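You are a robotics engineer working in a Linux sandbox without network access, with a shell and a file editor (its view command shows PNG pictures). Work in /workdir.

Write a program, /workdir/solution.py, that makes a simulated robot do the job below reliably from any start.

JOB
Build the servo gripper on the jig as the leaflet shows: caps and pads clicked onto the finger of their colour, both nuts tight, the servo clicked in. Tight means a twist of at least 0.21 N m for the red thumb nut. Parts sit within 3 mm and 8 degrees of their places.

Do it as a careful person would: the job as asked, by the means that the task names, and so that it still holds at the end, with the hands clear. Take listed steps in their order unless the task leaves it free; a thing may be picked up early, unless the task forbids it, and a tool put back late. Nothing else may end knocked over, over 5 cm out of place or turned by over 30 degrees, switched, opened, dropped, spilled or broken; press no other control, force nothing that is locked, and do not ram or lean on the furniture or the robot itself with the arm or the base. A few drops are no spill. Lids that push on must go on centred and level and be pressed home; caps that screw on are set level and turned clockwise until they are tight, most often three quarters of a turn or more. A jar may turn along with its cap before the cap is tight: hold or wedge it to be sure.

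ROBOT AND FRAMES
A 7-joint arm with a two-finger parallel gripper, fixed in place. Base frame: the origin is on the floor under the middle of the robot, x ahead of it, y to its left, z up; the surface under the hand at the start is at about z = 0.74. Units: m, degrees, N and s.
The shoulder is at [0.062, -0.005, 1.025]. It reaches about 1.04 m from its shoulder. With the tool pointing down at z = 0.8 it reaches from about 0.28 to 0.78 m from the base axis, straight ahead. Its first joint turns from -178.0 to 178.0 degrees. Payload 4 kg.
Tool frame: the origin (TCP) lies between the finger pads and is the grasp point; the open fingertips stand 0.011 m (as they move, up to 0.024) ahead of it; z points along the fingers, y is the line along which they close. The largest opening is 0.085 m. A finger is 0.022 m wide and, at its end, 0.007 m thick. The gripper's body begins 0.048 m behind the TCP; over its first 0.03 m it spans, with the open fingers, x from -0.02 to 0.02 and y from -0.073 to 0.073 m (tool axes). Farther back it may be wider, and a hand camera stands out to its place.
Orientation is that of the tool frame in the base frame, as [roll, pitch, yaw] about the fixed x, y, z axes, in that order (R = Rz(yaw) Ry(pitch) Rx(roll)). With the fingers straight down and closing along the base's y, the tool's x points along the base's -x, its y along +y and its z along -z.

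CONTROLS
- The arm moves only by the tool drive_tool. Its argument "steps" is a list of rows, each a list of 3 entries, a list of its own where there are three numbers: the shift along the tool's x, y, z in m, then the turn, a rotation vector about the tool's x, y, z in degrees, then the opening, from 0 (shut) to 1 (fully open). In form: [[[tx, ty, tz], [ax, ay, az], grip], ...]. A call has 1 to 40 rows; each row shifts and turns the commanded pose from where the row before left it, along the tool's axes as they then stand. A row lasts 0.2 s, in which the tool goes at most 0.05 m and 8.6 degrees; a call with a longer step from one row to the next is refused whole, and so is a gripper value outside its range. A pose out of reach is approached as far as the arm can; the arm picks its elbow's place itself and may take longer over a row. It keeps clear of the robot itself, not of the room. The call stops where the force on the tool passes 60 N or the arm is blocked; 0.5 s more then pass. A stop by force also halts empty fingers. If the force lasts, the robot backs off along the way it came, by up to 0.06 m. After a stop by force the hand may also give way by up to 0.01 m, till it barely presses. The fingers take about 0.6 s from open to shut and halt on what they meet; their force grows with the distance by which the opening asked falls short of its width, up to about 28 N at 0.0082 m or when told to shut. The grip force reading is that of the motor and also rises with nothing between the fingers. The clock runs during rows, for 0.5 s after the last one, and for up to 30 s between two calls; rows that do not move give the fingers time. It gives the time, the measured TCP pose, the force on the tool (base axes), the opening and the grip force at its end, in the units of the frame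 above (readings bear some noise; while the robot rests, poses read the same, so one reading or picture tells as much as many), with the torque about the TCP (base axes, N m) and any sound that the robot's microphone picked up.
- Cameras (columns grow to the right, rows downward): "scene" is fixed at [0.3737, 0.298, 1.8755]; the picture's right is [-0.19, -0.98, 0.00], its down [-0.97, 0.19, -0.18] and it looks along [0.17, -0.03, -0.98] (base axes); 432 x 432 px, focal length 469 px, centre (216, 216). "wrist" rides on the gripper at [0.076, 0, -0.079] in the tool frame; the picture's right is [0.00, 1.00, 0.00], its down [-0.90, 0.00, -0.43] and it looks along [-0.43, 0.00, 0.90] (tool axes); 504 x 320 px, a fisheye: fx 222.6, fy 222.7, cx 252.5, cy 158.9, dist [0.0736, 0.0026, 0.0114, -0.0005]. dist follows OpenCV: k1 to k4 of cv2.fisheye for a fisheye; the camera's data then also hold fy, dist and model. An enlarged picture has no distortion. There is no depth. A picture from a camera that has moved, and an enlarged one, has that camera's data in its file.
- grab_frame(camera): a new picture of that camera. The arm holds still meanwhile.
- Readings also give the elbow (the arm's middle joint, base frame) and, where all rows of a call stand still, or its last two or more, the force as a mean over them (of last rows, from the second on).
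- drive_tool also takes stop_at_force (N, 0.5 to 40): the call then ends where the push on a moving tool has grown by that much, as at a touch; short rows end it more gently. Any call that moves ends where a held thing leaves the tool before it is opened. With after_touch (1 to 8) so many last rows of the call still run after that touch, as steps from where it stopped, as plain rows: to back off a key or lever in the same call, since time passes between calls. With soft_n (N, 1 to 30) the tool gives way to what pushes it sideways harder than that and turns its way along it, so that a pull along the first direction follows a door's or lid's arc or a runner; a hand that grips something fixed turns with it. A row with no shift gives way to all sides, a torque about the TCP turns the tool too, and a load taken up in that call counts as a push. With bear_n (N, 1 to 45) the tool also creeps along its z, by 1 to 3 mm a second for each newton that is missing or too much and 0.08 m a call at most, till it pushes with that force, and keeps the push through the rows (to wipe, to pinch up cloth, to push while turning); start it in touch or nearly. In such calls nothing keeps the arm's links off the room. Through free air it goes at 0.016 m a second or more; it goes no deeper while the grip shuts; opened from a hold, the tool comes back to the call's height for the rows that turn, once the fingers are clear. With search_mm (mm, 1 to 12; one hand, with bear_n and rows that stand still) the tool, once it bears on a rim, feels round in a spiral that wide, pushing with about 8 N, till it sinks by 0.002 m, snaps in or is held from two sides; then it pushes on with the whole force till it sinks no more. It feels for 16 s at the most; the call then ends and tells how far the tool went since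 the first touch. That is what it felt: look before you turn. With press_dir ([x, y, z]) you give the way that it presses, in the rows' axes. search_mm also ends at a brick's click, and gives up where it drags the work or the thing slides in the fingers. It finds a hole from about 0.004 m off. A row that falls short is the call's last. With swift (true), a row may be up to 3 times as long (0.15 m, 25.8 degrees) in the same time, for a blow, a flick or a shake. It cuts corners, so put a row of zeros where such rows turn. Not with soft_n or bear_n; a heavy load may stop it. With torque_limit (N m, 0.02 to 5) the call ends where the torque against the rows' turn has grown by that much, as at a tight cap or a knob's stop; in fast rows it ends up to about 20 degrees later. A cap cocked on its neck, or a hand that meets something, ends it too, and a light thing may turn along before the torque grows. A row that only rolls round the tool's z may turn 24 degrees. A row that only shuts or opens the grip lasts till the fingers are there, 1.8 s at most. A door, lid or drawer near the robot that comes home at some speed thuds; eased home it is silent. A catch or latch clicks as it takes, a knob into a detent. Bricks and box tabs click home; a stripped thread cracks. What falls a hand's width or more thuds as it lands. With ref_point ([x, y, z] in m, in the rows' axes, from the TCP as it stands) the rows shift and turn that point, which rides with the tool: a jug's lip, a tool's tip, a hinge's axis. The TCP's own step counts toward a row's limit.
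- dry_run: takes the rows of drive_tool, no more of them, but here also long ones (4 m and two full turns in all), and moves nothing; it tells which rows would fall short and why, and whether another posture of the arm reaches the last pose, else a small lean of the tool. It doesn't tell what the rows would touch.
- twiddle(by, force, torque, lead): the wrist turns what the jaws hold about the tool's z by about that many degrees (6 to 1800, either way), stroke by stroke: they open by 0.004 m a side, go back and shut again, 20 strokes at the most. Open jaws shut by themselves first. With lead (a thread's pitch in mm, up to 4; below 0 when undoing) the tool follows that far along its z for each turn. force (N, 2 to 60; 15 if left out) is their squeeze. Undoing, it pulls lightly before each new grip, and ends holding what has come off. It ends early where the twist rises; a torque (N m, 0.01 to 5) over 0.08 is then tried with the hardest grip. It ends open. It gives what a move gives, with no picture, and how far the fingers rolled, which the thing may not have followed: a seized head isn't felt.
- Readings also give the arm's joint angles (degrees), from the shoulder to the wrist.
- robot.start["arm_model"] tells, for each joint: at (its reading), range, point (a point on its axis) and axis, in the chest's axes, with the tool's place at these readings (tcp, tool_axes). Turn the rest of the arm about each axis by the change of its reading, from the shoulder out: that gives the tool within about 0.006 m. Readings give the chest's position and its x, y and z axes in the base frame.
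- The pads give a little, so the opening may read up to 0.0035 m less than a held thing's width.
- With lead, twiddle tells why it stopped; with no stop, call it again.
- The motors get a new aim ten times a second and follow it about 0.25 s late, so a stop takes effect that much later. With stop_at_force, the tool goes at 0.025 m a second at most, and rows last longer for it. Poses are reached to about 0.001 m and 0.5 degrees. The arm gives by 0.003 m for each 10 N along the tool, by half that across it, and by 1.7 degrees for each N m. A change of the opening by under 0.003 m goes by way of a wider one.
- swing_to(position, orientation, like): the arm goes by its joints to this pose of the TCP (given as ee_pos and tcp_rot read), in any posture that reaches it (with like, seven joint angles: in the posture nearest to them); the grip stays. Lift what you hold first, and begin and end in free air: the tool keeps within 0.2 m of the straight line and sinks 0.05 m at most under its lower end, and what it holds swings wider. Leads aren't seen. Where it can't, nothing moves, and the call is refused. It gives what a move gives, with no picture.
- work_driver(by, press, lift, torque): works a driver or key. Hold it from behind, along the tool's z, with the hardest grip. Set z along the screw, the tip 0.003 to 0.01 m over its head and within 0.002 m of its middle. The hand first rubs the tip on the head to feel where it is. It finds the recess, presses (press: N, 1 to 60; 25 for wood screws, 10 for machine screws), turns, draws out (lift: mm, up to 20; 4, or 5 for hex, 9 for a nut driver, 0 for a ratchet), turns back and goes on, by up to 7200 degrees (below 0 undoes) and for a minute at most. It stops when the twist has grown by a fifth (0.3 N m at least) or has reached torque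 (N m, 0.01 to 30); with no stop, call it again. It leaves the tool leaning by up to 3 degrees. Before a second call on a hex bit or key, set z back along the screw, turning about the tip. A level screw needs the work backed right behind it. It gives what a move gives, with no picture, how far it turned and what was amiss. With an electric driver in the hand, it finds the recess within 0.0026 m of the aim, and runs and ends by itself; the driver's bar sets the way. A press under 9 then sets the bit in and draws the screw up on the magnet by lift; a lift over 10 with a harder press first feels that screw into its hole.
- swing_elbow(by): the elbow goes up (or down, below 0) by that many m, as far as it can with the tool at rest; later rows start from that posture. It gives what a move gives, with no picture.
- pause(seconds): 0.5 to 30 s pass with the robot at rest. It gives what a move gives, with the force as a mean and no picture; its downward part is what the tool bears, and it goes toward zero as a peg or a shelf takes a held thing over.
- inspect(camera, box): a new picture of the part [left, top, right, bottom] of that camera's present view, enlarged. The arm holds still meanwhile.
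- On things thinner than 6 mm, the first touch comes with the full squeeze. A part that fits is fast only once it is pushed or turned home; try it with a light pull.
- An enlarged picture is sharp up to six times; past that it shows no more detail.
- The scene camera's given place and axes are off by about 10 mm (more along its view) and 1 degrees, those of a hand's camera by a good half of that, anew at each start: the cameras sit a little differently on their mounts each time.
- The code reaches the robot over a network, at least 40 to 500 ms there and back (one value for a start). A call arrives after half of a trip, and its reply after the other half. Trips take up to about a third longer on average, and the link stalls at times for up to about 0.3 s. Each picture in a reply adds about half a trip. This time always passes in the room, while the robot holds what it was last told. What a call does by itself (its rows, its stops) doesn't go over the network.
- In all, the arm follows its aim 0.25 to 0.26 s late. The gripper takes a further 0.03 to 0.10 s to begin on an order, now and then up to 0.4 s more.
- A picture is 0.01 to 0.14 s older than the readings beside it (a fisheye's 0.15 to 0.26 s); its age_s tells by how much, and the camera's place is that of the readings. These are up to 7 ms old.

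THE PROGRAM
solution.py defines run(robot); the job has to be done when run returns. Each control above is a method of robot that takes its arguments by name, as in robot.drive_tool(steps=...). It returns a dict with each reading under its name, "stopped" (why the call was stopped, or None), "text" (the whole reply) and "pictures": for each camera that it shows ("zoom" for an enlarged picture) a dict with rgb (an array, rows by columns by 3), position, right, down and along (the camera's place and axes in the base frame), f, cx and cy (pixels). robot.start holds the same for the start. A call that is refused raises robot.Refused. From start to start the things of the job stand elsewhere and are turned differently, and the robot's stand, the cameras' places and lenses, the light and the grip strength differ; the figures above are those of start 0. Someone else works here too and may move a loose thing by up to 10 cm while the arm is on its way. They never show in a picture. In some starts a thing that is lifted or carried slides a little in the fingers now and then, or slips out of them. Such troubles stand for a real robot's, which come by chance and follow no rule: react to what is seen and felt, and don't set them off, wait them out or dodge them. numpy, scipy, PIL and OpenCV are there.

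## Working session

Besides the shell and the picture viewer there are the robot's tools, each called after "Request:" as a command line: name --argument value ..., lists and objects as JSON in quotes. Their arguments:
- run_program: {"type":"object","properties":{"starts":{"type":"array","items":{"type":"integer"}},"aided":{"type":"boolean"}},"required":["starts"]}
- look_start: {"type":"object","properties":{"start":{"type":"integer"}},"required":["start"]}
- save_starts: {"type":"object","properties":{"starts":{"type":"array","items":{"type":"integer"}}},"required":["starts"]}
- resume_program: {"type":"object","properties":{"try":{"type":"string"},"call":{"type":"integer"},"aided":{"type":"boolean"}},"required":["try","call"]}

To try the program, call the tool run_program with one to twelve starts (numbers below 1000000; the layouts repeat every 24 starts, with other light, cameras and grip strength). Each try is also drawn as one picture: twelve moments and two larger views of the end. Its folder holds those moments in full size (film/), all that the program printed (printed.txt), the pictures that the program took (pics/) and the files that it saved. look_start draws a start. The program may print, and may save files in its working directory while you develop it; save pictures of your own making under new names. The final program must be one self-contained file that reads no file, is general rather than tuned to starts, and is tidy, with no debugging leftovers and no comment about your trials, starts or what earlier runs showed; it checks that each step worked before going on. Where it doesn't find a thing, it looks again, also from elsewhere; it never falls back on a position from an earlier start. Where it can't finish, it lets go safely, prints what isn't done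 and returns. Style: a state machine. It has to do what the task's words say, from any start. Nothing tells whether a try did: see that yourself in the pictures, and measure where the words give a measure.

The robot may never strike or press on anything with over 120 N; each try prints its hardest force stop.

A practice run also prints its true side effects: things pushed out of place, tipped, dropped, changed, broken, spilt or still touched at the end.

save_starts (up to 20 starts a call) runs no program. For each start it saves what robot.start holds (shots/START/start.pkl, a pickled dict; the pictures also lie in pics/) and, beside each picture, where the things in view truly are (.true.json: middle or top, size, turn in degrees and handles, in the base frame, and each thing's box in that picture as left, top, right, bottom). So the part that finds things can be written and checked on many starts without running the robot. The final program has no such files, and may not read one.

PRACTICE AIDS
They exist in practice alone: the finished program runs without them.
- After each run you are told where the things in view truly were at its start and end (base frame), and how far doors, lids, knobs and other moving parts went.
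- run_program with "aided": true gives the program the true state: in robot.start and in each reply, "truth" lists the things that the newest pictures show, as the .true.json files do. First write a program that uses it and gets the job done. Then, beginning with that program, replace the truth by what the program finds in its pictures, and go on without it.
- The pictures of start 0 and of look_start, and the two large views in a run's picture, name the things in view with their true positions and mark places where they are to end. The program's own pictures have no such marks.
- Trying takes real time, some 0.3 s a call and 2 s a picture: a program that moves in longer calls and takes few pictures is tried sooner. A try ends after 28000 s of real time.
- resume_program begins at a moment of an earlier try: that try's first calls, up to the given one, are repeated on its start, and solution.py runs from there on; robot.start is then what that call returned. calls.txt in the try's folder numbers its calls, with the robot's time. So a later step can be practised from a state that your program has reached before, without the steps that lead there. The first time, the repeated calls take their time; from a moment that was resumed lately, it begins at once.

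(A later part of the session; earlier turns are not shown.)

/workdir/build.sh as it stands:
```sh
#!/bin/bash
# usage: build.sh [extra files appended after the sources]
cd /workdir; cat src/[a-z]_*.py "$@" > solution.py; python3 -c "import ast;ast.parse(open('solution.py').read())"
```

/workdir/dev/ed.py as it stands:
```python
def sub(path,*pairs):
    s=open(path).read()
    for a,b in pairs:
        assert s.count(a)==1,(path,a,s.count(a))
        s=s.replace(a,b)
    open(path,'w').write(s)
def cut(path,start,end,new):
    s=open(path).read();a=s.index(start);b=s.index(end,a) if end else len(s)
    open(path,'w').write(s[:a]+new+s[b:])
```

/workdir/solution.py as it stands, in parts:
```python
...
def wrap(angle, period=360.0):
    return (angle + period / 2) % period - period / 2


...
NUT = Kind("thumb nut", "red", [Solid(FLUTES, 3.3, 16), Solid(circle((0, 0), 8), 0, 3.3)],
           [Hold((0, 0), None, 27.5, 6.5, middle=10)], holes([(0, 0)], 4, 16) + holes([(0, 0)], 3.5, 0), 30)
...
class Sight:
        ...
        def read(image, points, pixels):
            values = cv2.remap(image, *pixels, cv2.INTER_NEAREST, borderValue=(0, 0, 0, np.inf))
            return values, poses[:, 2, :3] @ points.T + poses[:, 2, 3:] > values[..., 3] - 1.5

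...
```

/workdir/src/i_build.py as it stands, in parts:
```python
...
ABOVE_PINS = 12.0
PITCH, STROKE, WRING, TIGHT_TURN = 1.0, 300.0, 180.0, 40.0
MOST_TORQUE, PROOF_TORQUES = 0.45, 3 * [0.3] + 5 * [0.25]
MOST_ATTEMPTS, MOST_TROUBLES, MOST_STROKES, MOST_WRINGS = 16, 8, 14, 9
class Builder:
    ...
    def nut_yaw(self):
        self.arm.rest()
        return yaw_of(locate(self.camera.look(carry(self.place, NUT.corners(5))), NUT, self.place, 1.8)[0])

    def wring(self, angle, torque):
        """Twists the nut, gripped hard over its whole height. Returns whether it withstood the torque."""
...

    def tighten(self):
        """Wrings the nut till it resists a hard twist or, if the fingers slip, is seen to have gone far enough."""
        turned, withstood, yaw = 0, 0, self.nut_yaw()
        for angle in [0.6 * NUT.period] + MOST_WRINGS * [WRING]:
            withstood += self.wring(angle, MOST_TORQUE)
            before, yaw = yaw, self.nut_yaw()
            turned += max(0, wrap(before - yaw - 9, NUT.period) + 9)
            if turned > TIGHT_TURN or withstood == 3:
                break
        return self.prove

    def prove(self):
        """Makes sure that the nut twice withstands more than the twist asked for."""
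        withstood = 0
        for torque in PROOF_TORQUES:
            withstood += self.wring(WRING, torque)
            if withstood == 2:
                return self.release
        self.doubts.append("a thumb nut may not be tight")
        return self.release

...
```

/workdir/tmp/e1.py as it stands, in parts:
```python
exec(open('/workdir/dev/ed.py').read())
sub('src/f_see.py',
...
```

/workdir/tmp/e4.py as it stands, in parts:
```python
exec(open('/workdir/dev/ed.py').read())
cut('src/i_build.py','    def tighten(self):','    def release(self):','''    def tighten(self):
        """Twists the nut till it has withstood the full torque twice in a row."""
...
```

Request:
run_program --starts '[50,55,76,73,79]'

```text
start 50: the program ran to its end; ended at 805 s after 540 calls; force stops 0; side effects: none; picture: runs/029_start50/film.png
truly, at the start (base frame, m): black palm plate middle [0.372, 0.352, 0.759], turned -38.0 degrees; orange finger middle [0.585, 0.048, 0.754], turned -63.0 degrees; orange gear arm middle [0.711, 0.191, 0.745], turned -45.0 degrees; white link middle [0.94, 0.107, 0.745], turned 11.0 degrees; green finger middle [0.2, 0.503, 0.754], turned 163.0 degrees; green gear arm middle [0.482, 0.469, 0.745], turned -78.0 degrees; white link middle [0.457, 0.661, 0.745], turned -8.0 degrees; brass pinion middle [0.738, 0.08, 0.749], turned 136.0 degrees; blue cover plate middle [0.328, 0.468, 0.747], turned -42.0 degrees; metal spacer middle [0.78, -0.005, 0.746], turned 141.0 degrees; orange retaining cap middle [0.719, 0.029, 0.747], turned -90.0 degrees; orange retaining cap middle [0.818, 0.019, 0.747], turned -92.0 degrees; orange fingertip pad middle [0.792, 0.144, 0.75], turned -153.0 degrees; green retaining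 cap middle [0.641, -0.015, 0.747], turned 39.0 degrees; green retaining cap middle [0.623, -0.092, 0.747], turned -62.0 degrees; green fingertip pad middle [0.764, -0.05, 0.75], turned -130.0 degrees
truly, at the end (base frame, m): black palm plate middle [0.505, 0.251, 0.767], turned -45.0 degrees; orange finger middle [0.585, 0.048, 0.754], turned -63.0 degrees; orange gear arm middle [0.711, 0.191, 0.745], turned -45.0 degrees; white link middle [0.94, 0.107, 0.745], turned 11.0 degrees; green finger middle [0.2, 0.503, 0.754], turned 163.0 degrees; green gear arm middle [0.482, 0.469, 0.745], turned -78.0 degrees; white link middle [0.457, 0.661, 0.745], turned -8.0 degrees; brass pinion middle [0.738, 0.08, 0.749], turned 136.0 degrees; blue cover plate middle [0.505, 0.251, 0.777], turned -46.0 degrees; orange retaining cap middle [0.719, 0.029, 0.747], turned -90.0 degrees; orange retaining cap middle [0.818, 0.019, 0.747], turned -92.0 degrees; orange fingertip pad middle [0.792, 0.144, 0.75], turned -153.0 degrees; green retaining cap middle [0.641, -0.015, 0.747], turned 39.0 degrees; green retaining cap middle [0.623, -0.092, 0.747], turned -62.0 degrees; green fingertip pad middle [0.764, -0.05, 0.75], turned -130.0 degrees; red thumb nut middle [0.562, 0.307, 0.786], turned 60.0 degrees
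    find_jig calibrate survey
    14 palm @37: insert
    15 spacer @56: insert
    16 spacer @79: park lost <1.33 0d z0> insert
    17 cover @122: insert
     0.45:r18 >+18 0.45:r180 >+7 0.45:r180 >+10 0.45:r180 >+0 0.45:r180 >+1 0.45:r180 >+0 0.45:r180 >+0 0.45:r180 >+1 0.45:r180 >+0 0.45:r180 >+0 0.30:r22S 0.30:r29S >-0 F22 static [18, 23, 24] >+3 
    18 thumb nut @142: insert screw
     0.45:r18 >+17 0.45:r180 >+19 0.45:r180 >+1 0.45:r180 >+1 0.45:r180 >+1 0.45:r180 >+3 0.30:r26S 0.30:r29S >-0 F22 static [23, 24, 28] >+5 
    19 thumb nut @319: park insert screw
The gripper is built.
    20 end @477: finish
END done 20 calls 478 pics 59 real 889

start 55: the program ran to its end; ended at 801 s after 497 calls; force stops 0; side effects: none; picture: runs/029_start55/film.png
truly, at the start (base frame, m): black palm plate middle [0.206, 0.45, 0.759], turned -45.0 degrees; orange finger middle [0.44, 0.24, 0.754], turned -54.0 degrees; orange gear arm middle [0.559, 0.358, 0.745], turned -122.0 degrees; white link middle [0.613, 0.03, 0.745], turned -97.0 degrees; green finger middle [0.008, 0.589, 0.754], turned -118.0 degrees; green gear arm middle [0.269, 0.624, 0.745], turned 59.0 degrees; white link middle [0.282, 0.768, 0.745], turned 144.0 degrees; brass pinion middle [0.551, 0.06, 0.749], turned -59.0 degrees; blue cover plate middle [0.145, 0.522, 0.747], turned -47.0 degrees; metal spacer middle [0.553, 0.187, 0.746], turned 113.0 degrees; metal spacer middle [0.467, 0.123, 0.746], turned -40.0 degrees; orange retaining cap middle [0.236, 0.331, 0.747], turned 40.0 degrees; orange retaining cap middle [0.537, 0.122, 0.747], turned 132.0 degrees; orange fingertip pad middle [0.788, 0.328, 0.75], turned 65.0 degrees; green retaining cap middle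 [0.606, 0.135, 0.747], turned 124.0 degrees; green retaining cap middle [0.493, 0.16, 0.747], turned 73.0 degrees
truly, at the end (base frame, m): black palm plate middle [0.364, 0.392, 0.767], turned -45.0 degrees; orange finger middle [0.44, 0.24, 0.754], turned -54.0 degrees; orange gear arm middle [0.559, 0.358, 0.745], turned -122.0 degrees; white link middle [0.613, 0.03, 0.745], turned -97.0 degrees; green finger middle [0.008, 0.589, 0.754], turned -118.0 degrees; green gear arm middle [0.269, 0.624, 0.745], turned 59.0 degrees; white link middle [0.282, 0.768, 0.745], turned 144.0 degrees; brass pinion middle [0.551, 0.06, 0.749], turned -59.0 degrees; blue cover plate middle [0.364, 0.393, 0.777], turned -45.0 degrees; orange retaining cap middle [0.236, 0.331, 0.747], turned 40.0 degrees; orange retaining cap middle [0.537, 0.122, 0.747], turned 132.0 degrees; orange fingertip pad middle [0.788, 0.328, 0.75], turned 65.0 degrees; green retaining cap middle [0.606, 0.135, 0.747], turned 124.0 degrees; green retaining cap middle [0.493, 0.16, 0.747], turned 73.0 degrees; green fingertip pad middle [0.599, 0.307, 0.75], turned 148.0 degrees; red thumb nut middle [0.421, 0.449, 0.786], turned 117.0 degrees
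    find_jig calibrate survey
    14 palm @37: insert insert
    15 spacer @63: insert
    16 spacer @82: insert
    17 cover @105: insert
     0.45:r18 >+16 0.45:r180 >+18 0.45:r180 >+6 0.45:r180 >+1 0.30:r55S 0.30:r6S >-0 F22 static [23, 25, 28] >+1 
    18 thumb nut @125: insert screw
     0.45:r18 >+17 0.45:r180 >+24 0.30:r180 0.30:r62S 0.30:r30S >+9 F22 static [22, 22, 24] >+3 
    19 thumb nut @250: lost <1.39 180d z15> rescue park unwind <0.82 91d z14> rescue park unwind <1.32 0d z-0> insert screw
The gripper is built.
    20 end @434: finish
END done 20 calls 435 pics 55 real 887

start 76: the program ran to its end; ended at 1107 s after 642 calls; force stops 0; side effects: none; picture: runs/029_start76/film.png
truly, at the start (base frame, m): black palm plate middle [0.322, 0.455, 0.759], turned -45.0 degrees; orange finger middle [0.501, 0.19, 0.754], turned -44.0 degrees; orange gear arm middle [0.745, 0.251, 0.745], turned -141.0 degrees; white link middle [0.686, 0.077, 0.745], turned -163.0 degrees; green finger middle [0.148, 0.565, 0.754], turned -28.0 degrees; green gear arm middle [0.405, 0.589, 0.745], turned 152.0 degrees; white link middle [0.351, 0.745, 0.745], turned -95.0 degrees; brass pinion middle [0.63, 0.152, 0.749], turned 139.0 degrees; blue cover plate middle [0.249, 0.501, 0.747], turned -42.0 degrees; metal spacer middle [0.598, 0.247, 0.746], turned -53.0 degrees; metal spacer middle [0.697, 0.316, 0.746], turned 42.0 degrees; orange retaining cap middle [0.606, 0.047, 0.747], turned -69.0 degrees; orange fingertip pad middle [0.653, 0.348, 0.75], turned 146.0 degrees; green retaining cap middle [0.7, 0.158, 0.747], turned -144.0 degrees; green fingertip pad middle [0.784, 0.146, 0.75], turned 115.0 degrees; red thumb nut middle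 [0.665, 0.221, 0.748], turned -136.0 degrees
truly, at the end (base frame, m): black palm plate middle [0.47, 0.357, 0.767], turned -45.0 degrees; orange finger middle [0.501, 0.19, 0.754], turned -44.0 degrees; orange gear arm middle [0.745, 0.251, 0.745], turned -141.0 degrees; white link middle [0.686, 0.077, 0.745], turned -163.0 degrees; green finger middle [0.148, 0.565, 0.754], turned -28.0 degrees; green gear arm middle [0.405, 0.589, 0.745], turned 152.0 degrees; white link middle [0.351, 0.745, 0.745], turned -95.0 degrees; brass pinion middle [0.63, 0.152, 0.749], turned 139.0 degrees; blue cover plate middle [0.47, 0.357, 0.777], turned -45.0 degrees; orange retaining cap middle [0.606, 0.047, 0.747], turned -69.0 degrees; orange retaining cap middle [0.727, 0.012, 0.747], turned -36.0 degrees; orange fingertip pad middle [0.653, 0.348, 0.75], turned 146.0 degrees; green retaining cap middle [0.7, 0.158, 0.747], turned -144.0 degrees; green retaining cap middle [0.662, -0.049, 0.747], turned 68.0 degrees; green fingertip pad middle [0.784, 0.146, 0.75], turned 115.0 degrees; red thumb nut middle [0.413, 0.301, 0.786], turned -177.0 degrees
    find_jig calibrate survey
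    14 palm @37: lost <1.09 11d z5> rescue park <1.25 0d z-1> insert
    15 spacer @99: insert
    16 spacer @120: park insert
    17 cover @152: insert
     0.45:r18 >+15 0.45:r180 >+6 0.45:r180 >+1 0.45:r180 >+1 0.45:r180 >+1 0.45:r180 >+8 0.45:r180 >+0 0.45:r180 >+1 0.45:r180 >+0 0.45:r180 >-0 0.30:r180 0.30:r180 0.30:r180 0.25:r29S 0.25:r30S >+11 F22 static [18, 20, 22] >+1 
    18 thumb nut @173: insert screw
     0.45:r18 >+14 0.45:r180 >+8 0.45:r180 >-5 0.45:r180 >+9 0.45:r180 >+5 0.45:r180 >-0 0.45:r180 >+1 0.45:r180 >-0 0.45:r180 >+1 0.45:r180 >+0 0.30:r180 0.30:r166S 0.30:r180 0.25:r180 0.25:r32S >+5 F22 static [24, 24, 26] >+1 
    19 thumb nut @373: insert screw
The gripper is built.
    20 end @579: finish
END done 20 calls 580 pics 66 real 1165

start 73: the program ran to its end; ended at 738 s after 449 calls; force stops 0; side effects: none; picture: runs/029_start73/film.png
truly, at the start (base frame, m): black palm plate middle [0.225, 0.515, 0.759], turned -47.0 degrees; orange finger middle [0.444, 0.188, 0.754], turned -45.0 degrees; orange gear arm middle [0.52, 0.311, 0.745], turned -63.0 degrees; white link middle [0.647, 0.372, 0.745], turned 101.0 degrees; green finger middle [0.067, 0.655, 0.754], turned -43.0 degrees; green gear arm middle [0.348, 0.681, 0.745], turned -153.0 degrees; white link middle [0.304, 0.805, 0.745], turned 146.0 degrees; brass pinion middle [0.599, 0.153, 0.749], turned 61.0 degrees; blue cover plate middle [0.14, 0.591, 0.747], turned -56.0 degrees; metal spacer middle [0.417, 0.277, 0.746], turned -51.0 degrees; metal spacer middle [0.583, 0.089, 0.746], turned 131.0 degrees; orange retaining cap middle [0.745, 0.243, 0.747], turned 88.0 degrees; orange retaining cap middle [0.654, 0.115, 0.747], turned -90.0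 degrees; orange fingertip pad middle [0.234, 0.317, 0.75], turned -111.0 degrees; green retaining cap middle [0.396, 0.232, 0.747], turned -109.0 degrees; green retaining cap middle [0.542, 0.178, 0.747], turned 143.0 degrees
truly, at the end (base frame, m): black palm plate middle [0.364, 0.392, 0.767], turned -45.0 degrees; orange finger middle [0.444, 0.188, 0.754], turned -45.0 degrees; orange gear arm middle [0.52, 0.311, 0.745], turned -63.0 degrees; white link middle [0.647, 0.372, 0.745], turned 101.0 degrees; green finger middle [0.067, 0.655, 0.754], turned -43.0 degrees; green gear arm middle [0.348, 0.681, 0.745], turned -153.0 degrees; white link middle [0.304, 0.805, 0.745], turned 146.0 degrees; brass pinion middle [0.599, 0.153, 0.749], turned 61.0 degrees; blue cover plate middle [0.364, 0.393, 0.777], turned -45.0 degrees; orange retaining cap middle [0.745, 0.243, 0.747], turned 88.0 degrees; orange retaining cap middle [0.654, 0.115, 0.747], turned -90.0 degrees; orange fingertip pad middle [0.234, 0.317, 0.75], turned -111.0 degrees; green retaining cap middle [0.396, 0.232, 0.747], turned -109.0 degrees; green retaining cap middle [0.542, 0.178, 0.747], turned 143.0 degrees; green fingertip pad middle [0.515, 0.142, 0.75], turned -19.0 degrees; red thumb nut middle [0.421, 0.449, 0.786], turned 26.0 degrees
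    find_jig calibrate survey
    14 palm @37: insert
    15 spacer @60: insert
    16 spacer @81: park insert
    17 cover @115: insert
     0.45:r18 >+17 0.45:r180 >+20 0.45:r180 >-5 0.45:r180 >+13 0.30:r4S 0.30:r28S >+0 F32 static [26, 30, 36] >+1 
    18 thumb nut @135: insert screw
     0.45:r18 >+14 0.45:r45S >+12 0.45:r31S >+2 0.45:r31S >+1 0.30:r29S 0.30:r4S >-0 F32 static [18, 20, 20] >+3 
    19 thumb nut @259: unwind insert screw
The gripper is built.
    20 end @386: finish
END done 20 calls 387 pics 46 real 858

start 79: the program ran to its end; ended at 623 s after 449 calls; force stops 0; side effects: none; picture: runs/029_start79/film.png
truly, at the start (base frame, m): black palm plate middle [0.206, 0.45, 0.759], turned -45.0 degrees; orange finger middle [0.44, 0.24, 0.754], turned -54.0 degrees; orange gear arm middle [0.559, 0.358, 0.745], turned -122.0 degrees; white link middle [0.613, 0.03, 0.745], turned -97.0 degrees; green finger middle [0.008, 0.589, 0.754], turned -118.0 degrees; green gear arm middle [0.27, 0.624, 0.745], turned 59.0 degrees; white link middle [0.282, 0.768, 0.745], turned 144.0 degrees; brass pinion middle [0.551, 0.06, 0.749], turned -59.0 degrees; blue cover plate middle [0.145, 0.522, 0.747], turned -47.0 degrees; metal spacer middle [0.553, 0.187, 0.746], turned 113.0 degrees; metal spacer middle [0.467, 0.123, 0.746], turned -40.0 degrees; orange retaining cap middle [0.236, 0.331, 0.747], turned 40.0 degrees; orange retaining cap middle [0.537, 0.122, 0.747], turned 132.0 degrees; orange fingertip pad middle [0.788, 0.328, 0.75], turned 65.0 degrees; green retaining cap middle [0.606, 0.134, 0.747], turned 124.0 degrees; green retaining cap middle [0.493, 0.16, 0.747], turned 73.0 degrees
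truly, at the end (base frame, m): black palm plate middle [0.364, 0.392, 0.767], turned -45.0 degrees; orange finger middle [0.44, 0.24, 0.754], turned -54.0 degrees; orange gear arm middle [0.559, 0.358, 0.745], turned -122.0 degrees; white link middle [0.613, 0.03, 0.745], turned -97.0 degrees; green finger middle [0.008, 0.589, 0.754], turned -118.0 degrees; green gear arm middle [0.27, 0.624, 0.745], turned 59.0 degrees; white link middle [0.282, 0.768, 0.745], turned 144.0 degrees; brass pinion middle [0.551, 0.06, 0.749], turned -59.0 degrees; blue cover plate middle [0.364, 0.392, 0.777], turned -46.0 degrees; orange retaining cap middle [0.236, 0.331, 0.747], turned 40.0 degrees; orange retaining cap middle [0.537, 0.122, 0.747], turned 132.0 degrees; orange fingertip pad middle [0.788, 0.328, 0.75], turned 65.0 degrees; green retaining cap middle [0.606, 0.134, 0.747], turned 124.0 degrees; green retaining cap middle [0.493, 0.16, 0.747], turned 73.0 degrees; green fingertip pad middle [0.599, 0.307, 0.75], turned 148.0 degrees; red thumb nut middle [0.421, 0.448, 0.786], turned 150.0 degrees
    find_jig calibrate survey
    14 palm @37: insert
    15 spacer @59: insert insert
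    16 spacer @90: insert
    17 cover @113: insert
     0.45:r18 >+15 0.45:r16S >+11 0.45:r29S >+5 0.45:r34S >+3 0.30:r3S 0.30:r3S >+0 F40 static [24, 24, 28] >+3 
    18 thumb nut @138: insert screw
     0.45:r18 >+15 0.45:r15S >+15 0.45:r5S >+1 0.45:r30S >-0 0.30:r5S 0.30:r23S >-0 F40 static [22, 26, 28] >+4 
    19 thumb nut @260: insert screw
The gripper is built.
    20 end @386: finish
END done 20 calls 387 pics 46 real 681
```

```bash
cd /workdir && python3 - <<'EOF'
exec(open('dev/ed.py').read())
p='src/i_build.py'
cut(p,'''    def tighten(self):''','''    def prove(self):''','''    def tighten(self):
        """Wrings the nut till it is seen to have gone far enough; the fingers slip round it as it grows tight."""
        turned, yaw = 0, self.nut_yaw()
        for angle in [0.6 * NUT.period] + MOST_WRINGS * [WRING]:
            self.wring(angle, MOST_TORQUE)
            before, yaw = yaw, self.nut_yaw()
            turned += max(0, wrap(before - yaw - 9, NUT.period) + 9)
            if turned > TIGHT_TURN:
                break
        return self.prove

''')
sub(p,('MOST_TORQUE, PROOF_TORQUES = 0.45,','MOST_TORQUE, PROOF_TORQUES = 0.6,'),('180.0, 40.0','180.0, 42.0'))
EOF
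./build.sh && python3 dev/lint.py; awk 'length>120' solution.py | wc -l; cp solution.py tmp/plain_v2.py
```

```text
unused def __post_init__
attrs never read set()
0
```

Request:
run_program --starts '[12,13,14,15,16,17,18,19]'

```text
start 12: the program ran to its end; ended at 1601 s after 762 calls; force stops 0; side effects: none; picture: runs/030_start12/film.png
truly, at the start (base frame, m): black palm plate middle [0.392, 0.374, 0.759], turned -86.0 degrees; orange finger middle [0.359, 0.029, 0.754], turned -94.0 degrees; orange gear arm middle [0.548, 0.021, 0.745], turned -72.0 degrees; white link middle [0.343, -0.229, 0.745], turned -173.0 degrees; green finger middle [0.421, 0.612, 0.754], turned 58.0 degrees; green gear arm middle [0.581, 0.452, 0.745], turned -108.0 degrees; white link middle [0.645, 0.584, 0.745], turned 140.0 degrees; brass pinion middle [0.282, 0.103, 0.749], turned 141.0 degrees; blue cover plate middle [0.361, 0.489, 0.747], turned -97.0 degrees; metal spacer middle [0.392, -0.041, 0.746], turned -157.0 degrees; metal spacer middle [0.335, 0.098, 0.746], turned -103.0 degrees; orange retaining cap middle [0.468, 0.063, 0.747], turned 59.0 degrees; orange retaining cap middle [0.498, -0.111, 0.747], turned 143.0 degrees; orange fingertip pad middle [0.421, -0.175, 0.75], turned -19.0 degrees; green retaining cap middle [0.665, -0.032, 0.747], turned 32.0 degrees; green retaining cap middle [0.319, -0.108, 0.747], turned 141.0 degrees
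truly, at the end (base frame, m): black palm plate middle [0.435, 0.22, 0.767], turned -90.0 degrees; orange finger middle [0.52, 0.157, 0.762], turned -90.0 degrees; orange gear arm middle [0.438, 0.176, 0.764], turned -90.0 degrees; white link middle [0.494, 0.27, 0.764], turned -115.0 degrees; green finger middle [0.519, 0.282, 0.762], turned -90.0 degrees; green gear arm middle [0.437, 0.263, 0.764], turned -90.0 degrees; white link middle [0.494, 0.17, 0.764], turned 115.0 degrees; blue cover plate middle [0.435, 0.22, 0.777], turned -90.0 degrees; orange retaining cap middle [0.458, 0.14, 0.776], turned 58.0 degrees; orange retaining cap middle [0.508, 0.14, 0.776], turned 171.0 degrees; orange fingertip pad middle [0.574, 0.174, 0.769], turned 90.0 degrees; green retaining cap middle [0.457, 0.299, 0.776], turned -177.0 degrees; green retaining cap middle [0.507, 0.299, 0.776], turned -65.0 degrees; green fingertip pad middle [0.574, 0.266, 0.769], turned -90.0 degrees; red thumb nut middle [0.355, 0.22, 0.786], turned 69.0 degrees; red thumb nut middle [0.515, 0.22, 0.786], turned -47.0 degrees
The gripper is built.

start 13: the program ran to its end; ended at 588 s after 317 calls; force stops 0; side effects: none; picture: runs/030_start13/film.png
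truly, at the start (base frame, m): black palm plate middle [0.469, 0.457, 0.759], turned -91.0 degrees; orange finger middle [0.447, 0.124, 0.754], turned -133.0 degrees; orange gear arm middle [0.587, 0.082, 0.745], turned -90.0 degrees; white link middle [0.611, -0.061, 0.745], turned 131.0 degrees; green finger middle [0.379, 0.703, 0.754], turned -38.0 degrees; green gear arm middle [0.658, 0.526, 0.745], turned 157.0 degrees; white link middle [0.566, 0.653, 0.745], turned -163.0 degrees; brass pinion middle [0.372, -0.152, 0.749], turned 65.0 degrees; blue cover plate middle [0.442, 0.535, 0.747], turned -88.0 degrees; metal spacer middle [0.446, -0.107, 0.746], turned 1.0 degrees; metal spacer middle [0.342, 0.084, 0.746], turned 167.0 degrees; orange retaining cap middle [0.502, 0.021, 0.747], turned 138.0 degrees; orange retaining cap middle [0.363, 0.246, 0.747], turned 134.0 degrees; orange fingertip pad middle [0.498, -0.09, 0.75], turned -7.0 degrees; green retaining cap middle [0.413, -0.048, 0.747], turned 14.0 degrees; green retaining cap middle [0.567, -0.124, 0.747], turned 165.0 degrees
truly, at the end (base frame, m): black palm plate middle [0.485, 0.27, 0.767], turned -90.0 degrees; orange finger middle [0.57, 0.207, 0.762], turned -90.0 degrees; orange gear arm middle [0.488, 0.226, 0.764], turned -90.0 degrees; white link middle [0.544, 0.319, 0.764], turned -114.0 degrees; green finger middle [0.569, 0.332, 0.762], turned -90.0 degrees; green gear arm middle [0.487, 0.313, 0.764], turned -90.0 degrees; white link middle [0.544, 0.219, 0.764], turned 115.0 degrees; brass pinion middle [0.45, 0.261, 0.768], turned 126.0 degrees; blue cover plate middle [0.442, 0.535, 0.747], turned -88.0 degrees; metal spacer middle [0.446, -0.107, 0.746], turned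 1.0 degrees; orange retaining cap middle [0.502, 0.021, 0.747], turned 138.0 degrees; orange fingertip pad middle [0.498, -0.09, 0.75], turned -7.0 degrees; green retaining cap middle [0.567, -0.124, 0.747], turned 165.0 degrees; green fingertip pad middle [0.812, 0.085, 0.75], turned -165.0 degrees; red thumb nut middle [0.647, -0.144, 0.748], turned 53.0 degrees; red thumb nut middle [0.403, 0.002, 0.748], turned -165.0 degrees
Stopped: no green pad is found that the hand can take. Not fitted: green pad, orange pad, green cap, green cap, orange cap, orange cap, spacer, spacer, cover, thumb nut, thumb nut, servo.

start 14: the program ran to its end; ended at 1346 s after 819 calls; force stops 0; side effects: none; picture: runs/030_start14/film.png
truly, at the start (base frame, m): black palm plate middle [0.275, 0.376, 0.759], turned -36.0 degrees; orange finger middle [0.499, 0.162, 0.754], turned -46.0 degrees; orange gear arm middle [0.664, 0.284, 0.745], turned 62.0 degrees; white link middle [0.712, 0.193, 0.745], turned -5.0 degrees; green finger middle [0.148, 0.532, 0.754], turned -29.0 degrees; green gear arm middle [0.385, 0.569, 0.745], turned -143.0 degrees; white link middle [0.3, 0.625, 0.745], turned 23.0 degrees; brass pinion middle [0.529, 0.015, 0.749], turned 90.0 degrees; blue cover plate middle [0.232, 0.471, 0.747], turned -42.0 degrees; metal spacer middle [0.32, 0.219, 0.746], turned -29.0 degrees; metal spacer middle [0.575, 0.059, 0.746], turned -61.0 degrees; orange retaining cap middle [0.675, 0.009, 0.747], turned 134.0 degrees; orange retaining cap middle [0.622, 0.194, 0.747], turned -78.0 degrees; orange fingertip pad middle [0.649, 0.06, 0.75], turned 101.0 degrees; green retaining cap middle [0.411, 0.153, 0.747], turned -126.0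 degrees; green retaining cap middle [0.772, 0.329, 0.747], turned -136.0 degrees
truly, at the end (base frame, m): black palm plate middle [0.435, 0.321, 0.767], turned -45.0 degrees; orange finger middle [0.539, 0.337, 0.762], turned -45.0 degrees; orange gear arm middle [0.467, 0.292, 0.764], turned -45.0 degrees; white link middle [0.511, 0.328, 0.764], turned -20.0 degrees; green finger middle [0.45, 0.426, 0.762], turned -45.0 degrees; green gear arm middle [0.406, 0.354, 0.764], turned -45.0 degrees; white link middle [0.441, 0.398, 0.764], turned 110.0 degrees; blue cover plate middle [0.435, 0.322, 0.777], turned -45.0 degrees; orange retaining cap middle [0.542, 0.317, 0.776], turned 165.0 degrees; orange retaining cap middle [0.507, 0.281, 0.776], turned -62.0 degrees; orange fingertip pad middle [0.565, 0.387, 0.769], turned 135.0 degrees; green retaining cap middle [0.394, 0.394, 0.776], turned -111.0 degrees; green retaining cap middle [0.43, 0.429, 0.776], turned -138.0 degrees; green fingertip pad middle [0.5, 0.452, 0.769], turned 135.0 degrees; red thumb nut middle [0.378, 0.265, 0.786], turned -156.0 degrees; red thumb nut middle [0.491, 0.378, 0.786], turned -138.0 degrees
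The gripper is built.

start 15: the program ran to its end; ended at 24 s after 26 calls; force stops 0; side effects: none; picture: runs/030_start15/film.png
truly, at the start (base frame, m): black palm plate middle [0.309, 0.439, 0.759], turned -47.0 degrees; orange finger middle [0.503, 0.144, 0.754], turned 72.0 degrees; orange gear arm middle [0.675, 0.296, 0.745], turned -45.0 degrees; white link middle [0.811, 0.236, 0.745], turned -36.0 degrees; green finger middle [0.127, 0.574, 0.754], turned -28.0 degrees; green gear arm middle [0.321, 0.298, 0.745], turned 125.0 degrees; white link middle [0.322, 0.733, 0.745], turned 115.0 degrees; brass pinion middle [0.606, 0.024, 0.749], turned 140.0 degrees; blue cover plate middle [0.269, 0.534, 0.747], turned -39.0 degrees; metal spacer middle [0.909, 0.195, 0.746], turned -115.0 degrees; orange retaining cap middle [0.752, 0.151, 0.747], turned 43.0 degrees; orange retaining cap middle [0.659, 0.109, 0.747], turned 134.0 degrees; orange fingertip pad middle [0.675, 0.447, 0.75], turned 150.0 degrees; green retaining cap middle [0.771, 0.061, 0.747], turned 10.0 degrees; green retaining cap middle [0.693, 0.376, 0.747], turned -118.0 degrees; green fingertip pad middle [0.385, 0.232, 0.75], turned -171.0 degrees
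truly, at the end (base frame, m): black palm plate middle [0.309, 0.439, 0.759], turned -47.0 degrees; orange finger middle [0.503, 0.144, 0.754], turned 72.0 degrees; orange gear arm middle [0.675, 0.296, 0.745], turned -45.0 degrees; white link middle [0.811, 0.236, 0.745], turned -36.0 degrees; green finger middle [0.127, 0.574, 0.754], turned -28.0 degrees; green gear arm middle [0.321, 0.298, 0.745], turned 125.0 degrees; white link middle [0.322, 0.733, 0.745], turned 115.0 degrees; brass pinion middle [0.606, 0.024, 0.749], turned 140.0 degrees; blue cover plate middle [0.269, 0.534, 0.747], turned -39.0 degrees; metal spacer middle [0.909, 0.195, 0.746], turned -115.0 degrees; metal spacer middle [0.543, 0.259, 0.746], turned 145.0 degrees; orange retaining cap middle [0.752, 0.151, 0.747], turned 43.0 degrees; orange retaining cap middle [0.659, 0.109, 0.747], turned 134.0 degrees; orange fingertip pad middle [0.675, 0.447, 0.75], turned 150.0 degrees; green retaining cap middle [0.771, 0.061, 0.747], turned 10.0 degrees; green retaining cap middle [0.693, 0.376, 0.747], turned -118.0 degrees
Stopped: the jig isn't found. Not fitted: palm, green finger, orange finger, green gear arm, orange gear arm, pinion, link, link, green pad, orange pad, green cap, green cap, orange cap, orange cap, spacer, spacer, cover, thumb nut, thumb nut, servo.

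start 16: the program ran to its end; ended at 1401 s after 790 calls; force stops 0; side effects: none; picture: runs/030_start16/film.png
truly, at the start (base frame, m): black palm plate middle [0.273, 0.464, 0.759], turned -42.0 degrees; orange finger middle [0.434, 0.156, 0.754], turned 128.0 degrees; orange gear arm middle [0.607, 0.301, 0.745], turned 44.0 degrees; white link middle [0.717, 0.189, 0.745], turned -172.0 degrees; green finger middle [0.024, 0.602, 0.754], turned -143.0 degrees; green gear arm middle [0.408, 0.613, 0.745], turned -50.0 degrees; white link middle [0.247, 0.659, 0.745], turned 115.0 degrees; brass pinion middle [0.626, 0.025, 0.749], turned 23.0 degrees; blue cover plate middle [0.148, 0.526, 0.747], turned -32.0 degrees; metal spacer middle [0.797, 0.398, 0.746], turned -82.0 degrees; metal spacer middle [0.519, 0.268, 0.746], turned 41.0 degrees; orange retaining cap middle [0.296, 0.26, 0.747], turned 143.0 degrees; orange retaining cap middle [0.516, 0.111, 0.747], turned -104.0 degrees; orange fingertip pad middle [0.724, 0.323, 0.75], turned 154.0 degrees; green retaining cap middle [0.616, 0.081, 0.747], turned 92.0 degrees; green retaining cap middle [0.206, 0.329, 0.747], turned 175.0 degrees
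truly, at the end (base frame, m): black palm plate middle [0.4, 0.357, 0.767], turned -45.0 degrees; orange finger middle [0.503, 0.373, 0.762], turned -45.0 degrees; orange gear arm middle [0.432, 0.328, 0.764], turned -45.0 degrees; white link middle [0.476, 0.363, 0.764], turned 160.0 degrees; green finger middle [0.415, 0.461, 0.762], turned -45.0 degrees; green gear arm middle [0.371, 0.39, 0.764], turned -45.0 degrees; white link middle [0.406, 0.434, 0.764], turned 110.0 degrees; blue cover plate middle [0.4, 0.357, 0.777], turned -45.0 degrees; orange retaining cap middle [0.472, 0.317, 0.776], turned 127.0 degrees; orange retaining cap middle [0.507, 0.352, 0.776], turned -73.0 degrees; orange fingertip pad middle [0.53, 0.423, 0.769], turned 135.0 degrees; green retaining cap middle [0.395, 0.464, 0.776], turned 137.0 degrees; green retaining cap middle [0.359, 0.429, 0.776], turned 177.0 degrees; green fingertip pad middle [0.465, 0.487, 0.769], turned -44.0 degrees; red thumb nut middle [0.456, 0.414, 0.786], turned 71.0 degrees; red thumb nut middle [0.343, 0.301, 0.786], turned 24.0 degrees
The gripper is built.

start 17: the program ran to its end; ended at 1157 s after 690 calls; force stops 0; side effects: none; picture: runs/030_start17/film.png
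truly, at the start (base frame, m): black palm plate middle [0.569, 0.387, 0.759], turned -85.0 degrees; orange finger middle [0.49, 0.031, 0.754], turned -9.0 degrees; orange gear arm middle [0.582, 0.027, 0.745], turned -94.0 degrees; white link middle [0.672, 0.032, 0.745], turned 79.0 degrees; green finger middle [0.447, 0.625, 0.754], turned -7.0 degrees; green gear arm middle [0.658, 0.51, 0.745], turned -103.0 degrees; white link middle [0.77, 0.433, 0.745], turned -130.0 degrees; brass pinion middle [0.526, -0.151, 0.749], turned 155.0 degrees; blue cover plate middle [0.48, 0.474, 0.747], turned -92.0 degrees; metal spacer middle [0.391, 0.075, 0.746], turned 121.0 degrees; metal spacer middle [0.696, -0.043, 0.746], turned -62.0 degrees; orange retaining cap middle [0.74, -0.035, 0.747], turned -63.0 degrees; orange retaining cap middle [0.594, 0.107, 0.747], turned 72.0 degrees; orange fingertip pad middle [0.58, -0.144, 0.75], turned 116.0 degrees; green retaining cap middle [0.386, 0.134, 0.747], turned -96.0 degrees; green retaining cap middle [0.386, 0.218, 0.747], turned 84.0 degrees
truly, at the end (base frame, m): black palm plate middle [0.535, 0.22, 0.767], turned -90.0 degrees; orange finger middle [0.62, 0.158, 0.762], turned -90.0 degrees; orange gear arm middle [0.538, 0.176, 0.764], turned -90.0 degrees; white link middle [0.594, 0.27, 0.764], turned 65.0 degrees; green finger middle [0.62, 0.282, 0.762], turned -90.0 degrees; green gear arm middle [0.538, 0.263, 0.764], turned -90.0 degrees; white link middle [0.594, 0.17, 0.764], turned 115.0 degrees; blue cover plate middle [0.535, 0.22, 0.777], turned -90.0 degrees; orange retaining cap middle [0.558, 0.14, 0.776], turned 26.0 degrees; orange retaining cap middle [0.608, 0.141, 0.776], turned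 -1.0 degrees; orange fingertip pad middle [0.674, 0.175, 0.769], turned 91.0 degrees; green retaining cap middle [0.558, 0.299, 0.776], turned -80.0 degrees; green retaining cap middle [0.608, 0.299, 0.776], turned 83.0 degrees; green fingertip pad middle [0.674, 0.265, 0.769], turned -90.0 degrees; red thumb nut middle [0.615, 0.22, 0.786], turned 64.0 degrees; red thumb nut middle [0.455, 0.219, 0.786], turned -89.0 degrees
The gripper is built.

start 18: the program ran to its end; ended at 1384 s after 878 calls; force stops 0; side effects: none; picture: runs/030_start18/film.png
truly, at the start (base frame, m): black palm plate middle [0.257, 0.521, 0.759], turned -35.0 degrees; orange finger middle [0.516, 0.208, 0.754], turned -63.0 degrees; orange gear arm middle [0.652, 0.269, 0.745], turned -134.0 degrees; white link middle [0.786, 0.402, 0.745], turned -162.0 degrees; green finger middle [0.06, 0.643, 0.754], turned 53.0 degrees; green gear arm middle [0.336, 0.696, 0.745], turned -2.0 degrees; white link middle [0.225, 0.765, 0.745], turned -123.0 degrees; brass pinion middle [0.63, 0.444, 0.749], turned 28.0 degrees; blue cover plate middle [0.18, 0.576, 0.747], turned -45.0 degrees; metal spacer middle [0.429, 0.255, 0.746], turned 154.0 degrees; metal spacer middle [0.805, 0.258, 0.746], turned 32.0 degrees; orange retaining cap middle [0.607, 0.368, 0.747], turned -44.0 degrees; orange retaining cap middle [0.685, 0.209, 0.747], turned -55.0 degrees; orange fingertip pad middle [0.561, 0.334, 0.75], turned 160.0 degrees; green retaining cap middle [0.415, 0.159, 0.747], turned -51.0 degrees; green retaining cap middle [0.337, 0.302, 0.747], turned -49.0 degrees
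truly, at the end (base frame, m): black palm plate middle [0.4, 0.428, 0.767], turned -45.0 degrees; orange finger middle [0.503, 0.443, 0.762], turned -45.0 degrees; orange gear arm middle [0.432, 0.399, 0.764], turned -46.0 degrees; white link middle [0.476, 0.434, 0.764], turned 160.0 degrees; green finger middle [0.415, 0.532, 0.762], turned -45.0 degrees; green gear arm middle [0.371, 0.46, 0.764], turned -45.0 degrees; white link middle [0.406, 0.505, 0.764], turned -70.0 degrees; blue cover plate middle [0.399, 0.428, 0.777], turned -45.0 degrees; orange retaining cap middle [0.471, 0.387, 0.776], turned -40.0 degrees; orange retaining cap middle [0.507, 0.423, 0.776], turned -24.0 degrees; orange fingertip pad middle [0.529, 0.493, 0.769], turned 135.0 degrees; green retaining cap middle [0.394, 0.535, 0.776], turned -19.0 degrees; green retaining cap middle [0.359, 0.499, 0.776], turned -32.0 degrees; green fingertip pad middle [0.465, 0.558, 0.769], turned -44.0 degrees; red thumb nut middle [0.456, 0.485, 0.786], turned -2.0 degrees; red thumb nut middle [0.343, 0.371, 0.786], turned 176.0 degrees
The gripper is built.

start 19: the program ran to its end; ended at 1255 s after 691 calls; force stops 0; side effects: none; picture: runs/030_start19/film.png
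truly, at the start (base frame, m): black palm plate middle [0.24, 0.487, 0.759], turned -45.0 degrees; orange finger middle [0.456, 0.262, 0.754], turned -45.0 degrees; orange gear arm middle [0.64, 0.422, 0.745], turned -34.0 degrees; white link middle [0.722, 0.277, 0.745], turned 45.0 degrees; green finger middle [0.076, 0.648, 0.754], turned 146.0 degrees; green gear arm middle [0.287, 0.644, 0.745], turned -51.0 degrees; white link middle [0.34, 0.841, 0.745], turned 82.0 degrees; brass pinion middle [0.486, 0.178, 0.749], turned -118.0 degrees; blue cover plate middle [0.165, 0.558, 0.747], turned -44.0 degrees; metal spacer middle [0.53, 0.238, 0.746], turned 30.0 degrees; metal spacer middle [0.588, 0.115, 0.746], turned 42.0 degrees; orange retaining cap middle [0.707, 0.138, 0.747], turned 141.0 degrees; orange retaining cap middle [0.67, 0.294, 0.747], turned 1.0 degrees; orange fingertip pad middle [0.273, 0.312, 0.75], turned -151.0 degrees; green retaining cap middle [0.533, 0.331, 0.747], turned 8.0 degrees; green retaining cap middle [0.756, 0.466, 0.747], turned -68.0 degrees
truly, at the end (base frame, m): black palm plate middle [0.4, 0.428, 0.767], turned -45.0 degrees; orange finger middle [0.503, 0.444, 0.762], turned -45.0 degrees; orange gear arm middle [0.432, 0.399, 0.764], turned -45.0 degrees; white link middle [0.406, 0.505, 0.764], turned 110.0 degrees; green finger middle [0.415, 0.532, 0.762], turned -45.0 degrees; green gear arm middle [0.371, 0.461, 0.764], turned -45.0 degrees; white link middle [0.476, 0.435, 0.764], turned -20.0 degrees; blue cover plate middle [0.4, 0.429, 0.777], turned -45.0 degrees; orange retaining cap middle [0.507, 0.423, 0.776], turned 174.0 degrees; orange retaining cap middle [0.472, 0.388, 0.776], turned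 18.0 degrees; orange fingertip pad middle [0.53, 0.494, 0.769], turned 135.0 degrees; green retaining cap middle [0.359, 0.5, 0.776], turned 36.0 degrees; green retaining cap middle [0.395, 0.535, 0.776], turned -35.0 degrees; green fingertip pad middle [0.466, 0.558, 0.769], turned -45.0 degrees; red thumb nut middle [0.456, 0.485, 0.786], turned -163.0 degrees; red thumb nut middle [0.343, 0.371, 0.786], turned -136.0 degrees
The gripper is built.
```

```bash
cd /workdir && ls runs/030_start15 runs/030_start15/pics && cat runs/030_start15/calls.txt | tr '\n' ';' && cat src/e_jig.py
```

```text
runs/030_start15:
calls.txt
film
film.png
pics
printed.txt
solution.py

runs/030_start15/pics:
000_scene.json
000_scene.png
000_wrist.json
000_wrist.png
003_zoom.json
003_zoom.png
004_zoom.json
004_zoom.png
005_zoom.json
005_zoom.png
006_zoom.json
006_zoom.png
007_zoom.json
007_zoom.png
010_zoom.json
010_zoom.png
011_zoom.json
011_zoom.png
012_zoom.json
012_zoom.png
014_zoom.json
014_zoom.png
015_zoom.json
015_zoom.png
016_zoom.json
016_zoom.png
017_zoom.json
017_zoom.png
019_zoom.json
019_zoom.png
020_zoom.json
020_zoom.png
022_zoom.json
022_zoom.png
023_zoom.json
023_zoom.png
025_zoom.json
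025_zoom.png
026_zoom.json
026_zoom.png
027_zoom.json
027_zoom.png
028_zoom.json
028_zoom.png
1 5.5 s swing_to;2 5.6 s inspect;3 6.4 s inspect;4 6.7 s inspect;5 7.0 s inspect;6 7.3 s inspect;7 13.7 s drive_tool;8 13.9 s inspect;9 14.7 s inspect;10 14.9 s inspect;11 16.2 s drive_tool;12 16.2 s inspect;13 16.9 s inspect;14 17.3 s inspect;15 17.6 s inspect;16 18.6 s drive_tool;17 18.7 s inspect;18 19.6 s inspect;19 19.9 s inspect;20 20.2 s inspect;21 21.3 s drive_tool;22 21.4 s inspect;23 22.2 s inspect;24 22.5 s inspect;25 22.9 s inspect;26 24.1 s drive_tool;
# ---------------------------------------------------------------- the jig and the camera's calibration

def greenness(rgb):
    level = np.log(rgb + 6)
    return level[..., 1] - (level[..., 0] + level[..., 2]) / 2


def jig_lines(spacing=5.0):
    finger = band(FINGER_SPINE + FINGER_ORIGIN, 12)
    lines = [along(outline, 0, spacing) for outline in (box((0, 0), 30, 95, 10), finger, mirrored(finger))]
    points, normals = (np.vstack(part) for part in zip(*lines))
    return points, np.stack([normals, np.cross((0, 0, 1), normals)], 1)


def jig_guesses(view):
    """Poses of pale patches that have the jig's size and the green table around them, the best first."""
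    cell, size = 5.0, 240
    middle = view.ground(np.array(view.shape) / 2, TABLE_Z)[0, :2]
    places = (np.stack(np.meshgrid(np.arange(size), np.arange(size)), -1) - size / 2) * cell + middle
    pixels = view.project(np.dstack([places, np.full((size, size), TABLE_Z + JIG_HEIGHT)]))
    colours = view.sample(cv2.GaussianBlur(view.rgb, (0, 0), 1), pixels)
    seen = (view.holds(pixels) & (view.sample(view.hand(12).astype(np.float32), pixels) < 0.5)).astype(np.float32)
    green = np.clip(greenness(colours), -0.1, 0.2) * seen
    outline = JIG_PLATE - JIG_PLATE.mean(0)
    scores, yaws = [], np.arange(0, 180, 4)
    for yaw in yaws:
        plate = np.zeros((85, 85), np.uint8)
        cv2.fillConvexPoly(plate, np.rint(outline @ turn(0, 0, yaw)[:2, :2].T / cell + 42).astype(np.int32), 1)
        means = []
        for zone in (grown(plate, -1) & ~grown(plate, -6), grown(plate, 6) & ~grown(plate, 1), grown(plate, -6)):
            kernel = zone.astype(np.float32) / zone.sum()
            share = cv2.filter2D(seen, -1, kernel, borderType=cv2.BORDER_CONSTANT)
            mean = cv2.filter2D(green, -1, kernel, borderType=cv2.BORDER_CONSTANT) / np.maximum(share, 0.5)
            means.append(np.where(share > 0.5, mean, np.nan))
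        scores.append(np.nan_to_num(means[1] - np.maximum(means[0], means[2]), nan=-1))
    best, turned = np.max(scores, 0), yaws[np.argmax(scores, 0)]
    guesses = []
    while best.max() > 0.03 and len(guesses) < 4:
        spot = np.unravel_index(best.argmax(), best.shape)
        guesses.append(flat(*places[spot], TABLE_Z + JIG_HEIGHT, turned[spot]))
        best[np.linalg.norm(places - places[spot], axis=2) < 120] = -1
    return guesses


def line_strength(view):
    level = np.log(view.rgb.min(2) + 10)
    ridge = cv2.morphologyEx(cv2.GaussianBlur(level, (0, 0), 0.7), cv2.MORPH_BLACKHAT, np.ones((7, 7), np.uint8))
    return np.clip(ridge, 0, 0.12) * ~view.hand(8)


def match_jig(view, guess, reach=24, angle=8):
    """The pose near the guess at which the printed outlines match the picture best."""
    points, _ = jig_lines(8.0)
    strength = cv2.GaussianBlur(line_strength(view).astype(np.float32), (0, 0), 1.2 * view.scale(guess[:3, 3]))
    shifts = np.array([(x, y, 0) for x in range(-reach, reach + 1, 2) for y in range(-reach, reach + 1, 2)])
    best = (-1, guess)
    for yaw in range(-angle, angle + 1):
        pose = guess @ flat(0, 0, 0, yaw)
        scores = np.sqrt(view.sample(strength, view.project(carry(pose, points) + shifts[:, None])) + 1e-4).mean(1)
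        if scores.max() > best[0]:
            best = (scores.max(), flat(*shifts[scores.argmax()]) @ pose)
    return best


def find_lines(view, pose, reach):
    """The printed lines near where the pose has them: model points, their pixels and the pixels' normals."""
    points, normals = jig_lines()
    scale = view.scale(pose[:3, 3])
    pixels, across, offsets, values, inside = view.profiles(
        np.log(view.rgb.sum(2) + 30), carry(pose, points), normals @ pose[:3, :3].T, reach * scale + 5)
    width = 2 * max(1.2, 0.6 * scale)
    ridge = ndimage.gaussian_filter1d(values, width, axis=1, order=2, mode="nearest", truncate=6) * width ** 2
    offset, strength = peaks(ridge[:, 8:-8], offsets[8:-8])
    inside &= ~view.pick(view.hand(10), pixels)
    good = inside & (strength > max(0.004, 0.25 * np.median(strength[inside]) if inside.any() else 0))
    return points[good], (pixels + offset[:, None] * across)[good], across[good], inside.sum()


def line_misses(view, pose, lines):
    points, pixels, across, _ = lines
    return ((view.project(carry(pose, points)) - pixels) * across).sum(1) / view.scale(pose[:3, 3])


def trace_jig(view, guess):
    """Follows the printed lines in one picture, whatever the camera's error. None if they aren't there."""
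    pose = match_jig(view, guess)[1]
    for reach in (5, 3, 1.5, 1.5):
        lines = find_lines(view, pose, reach)
        if len(lines[0]) < 60:
            return None
        fit = least_squares(lambda x: np.r_[line_misses(view, pose @ nudge(x), lines), 0.02 * x], np.zeros(6),
                            loss="cauchy", f_scale=reach / 4)
        pose = pose @ nudge(fit.x)
    close = np.abs(line_misses(view, pose, lines)) < 0.5
    return (pose, lines) if close.sum() > 0.7 * lines[3] else None


def calibrate(views, traces, jig):
    """The camera's error and the jig's pose that fit the lines of all views, and the median miss."""
    def moved(x):
        return jig @ flat(x[7], x[8], 0, x[9])

    def misses(x):
        for view in views:
            view.correct(x[:7])
        lines = [line_misses(view, moved(x), trace) for view, trace in zip(views, traces)]
        return np.concatenate(lines + [0.03 * x[:3], 0.3 * x[3:6], x[6:7]])

    fit = least_squares(misses, np.zeros(10), loss="soft_l1", f_scale=0.5)
    fit = least_squares(misses, fit.x, loss="cauchy", f_scale=0.25)
    return fit.x[:7], moved(fit.x), np.median(np.abs(misses(fit.x)))
```

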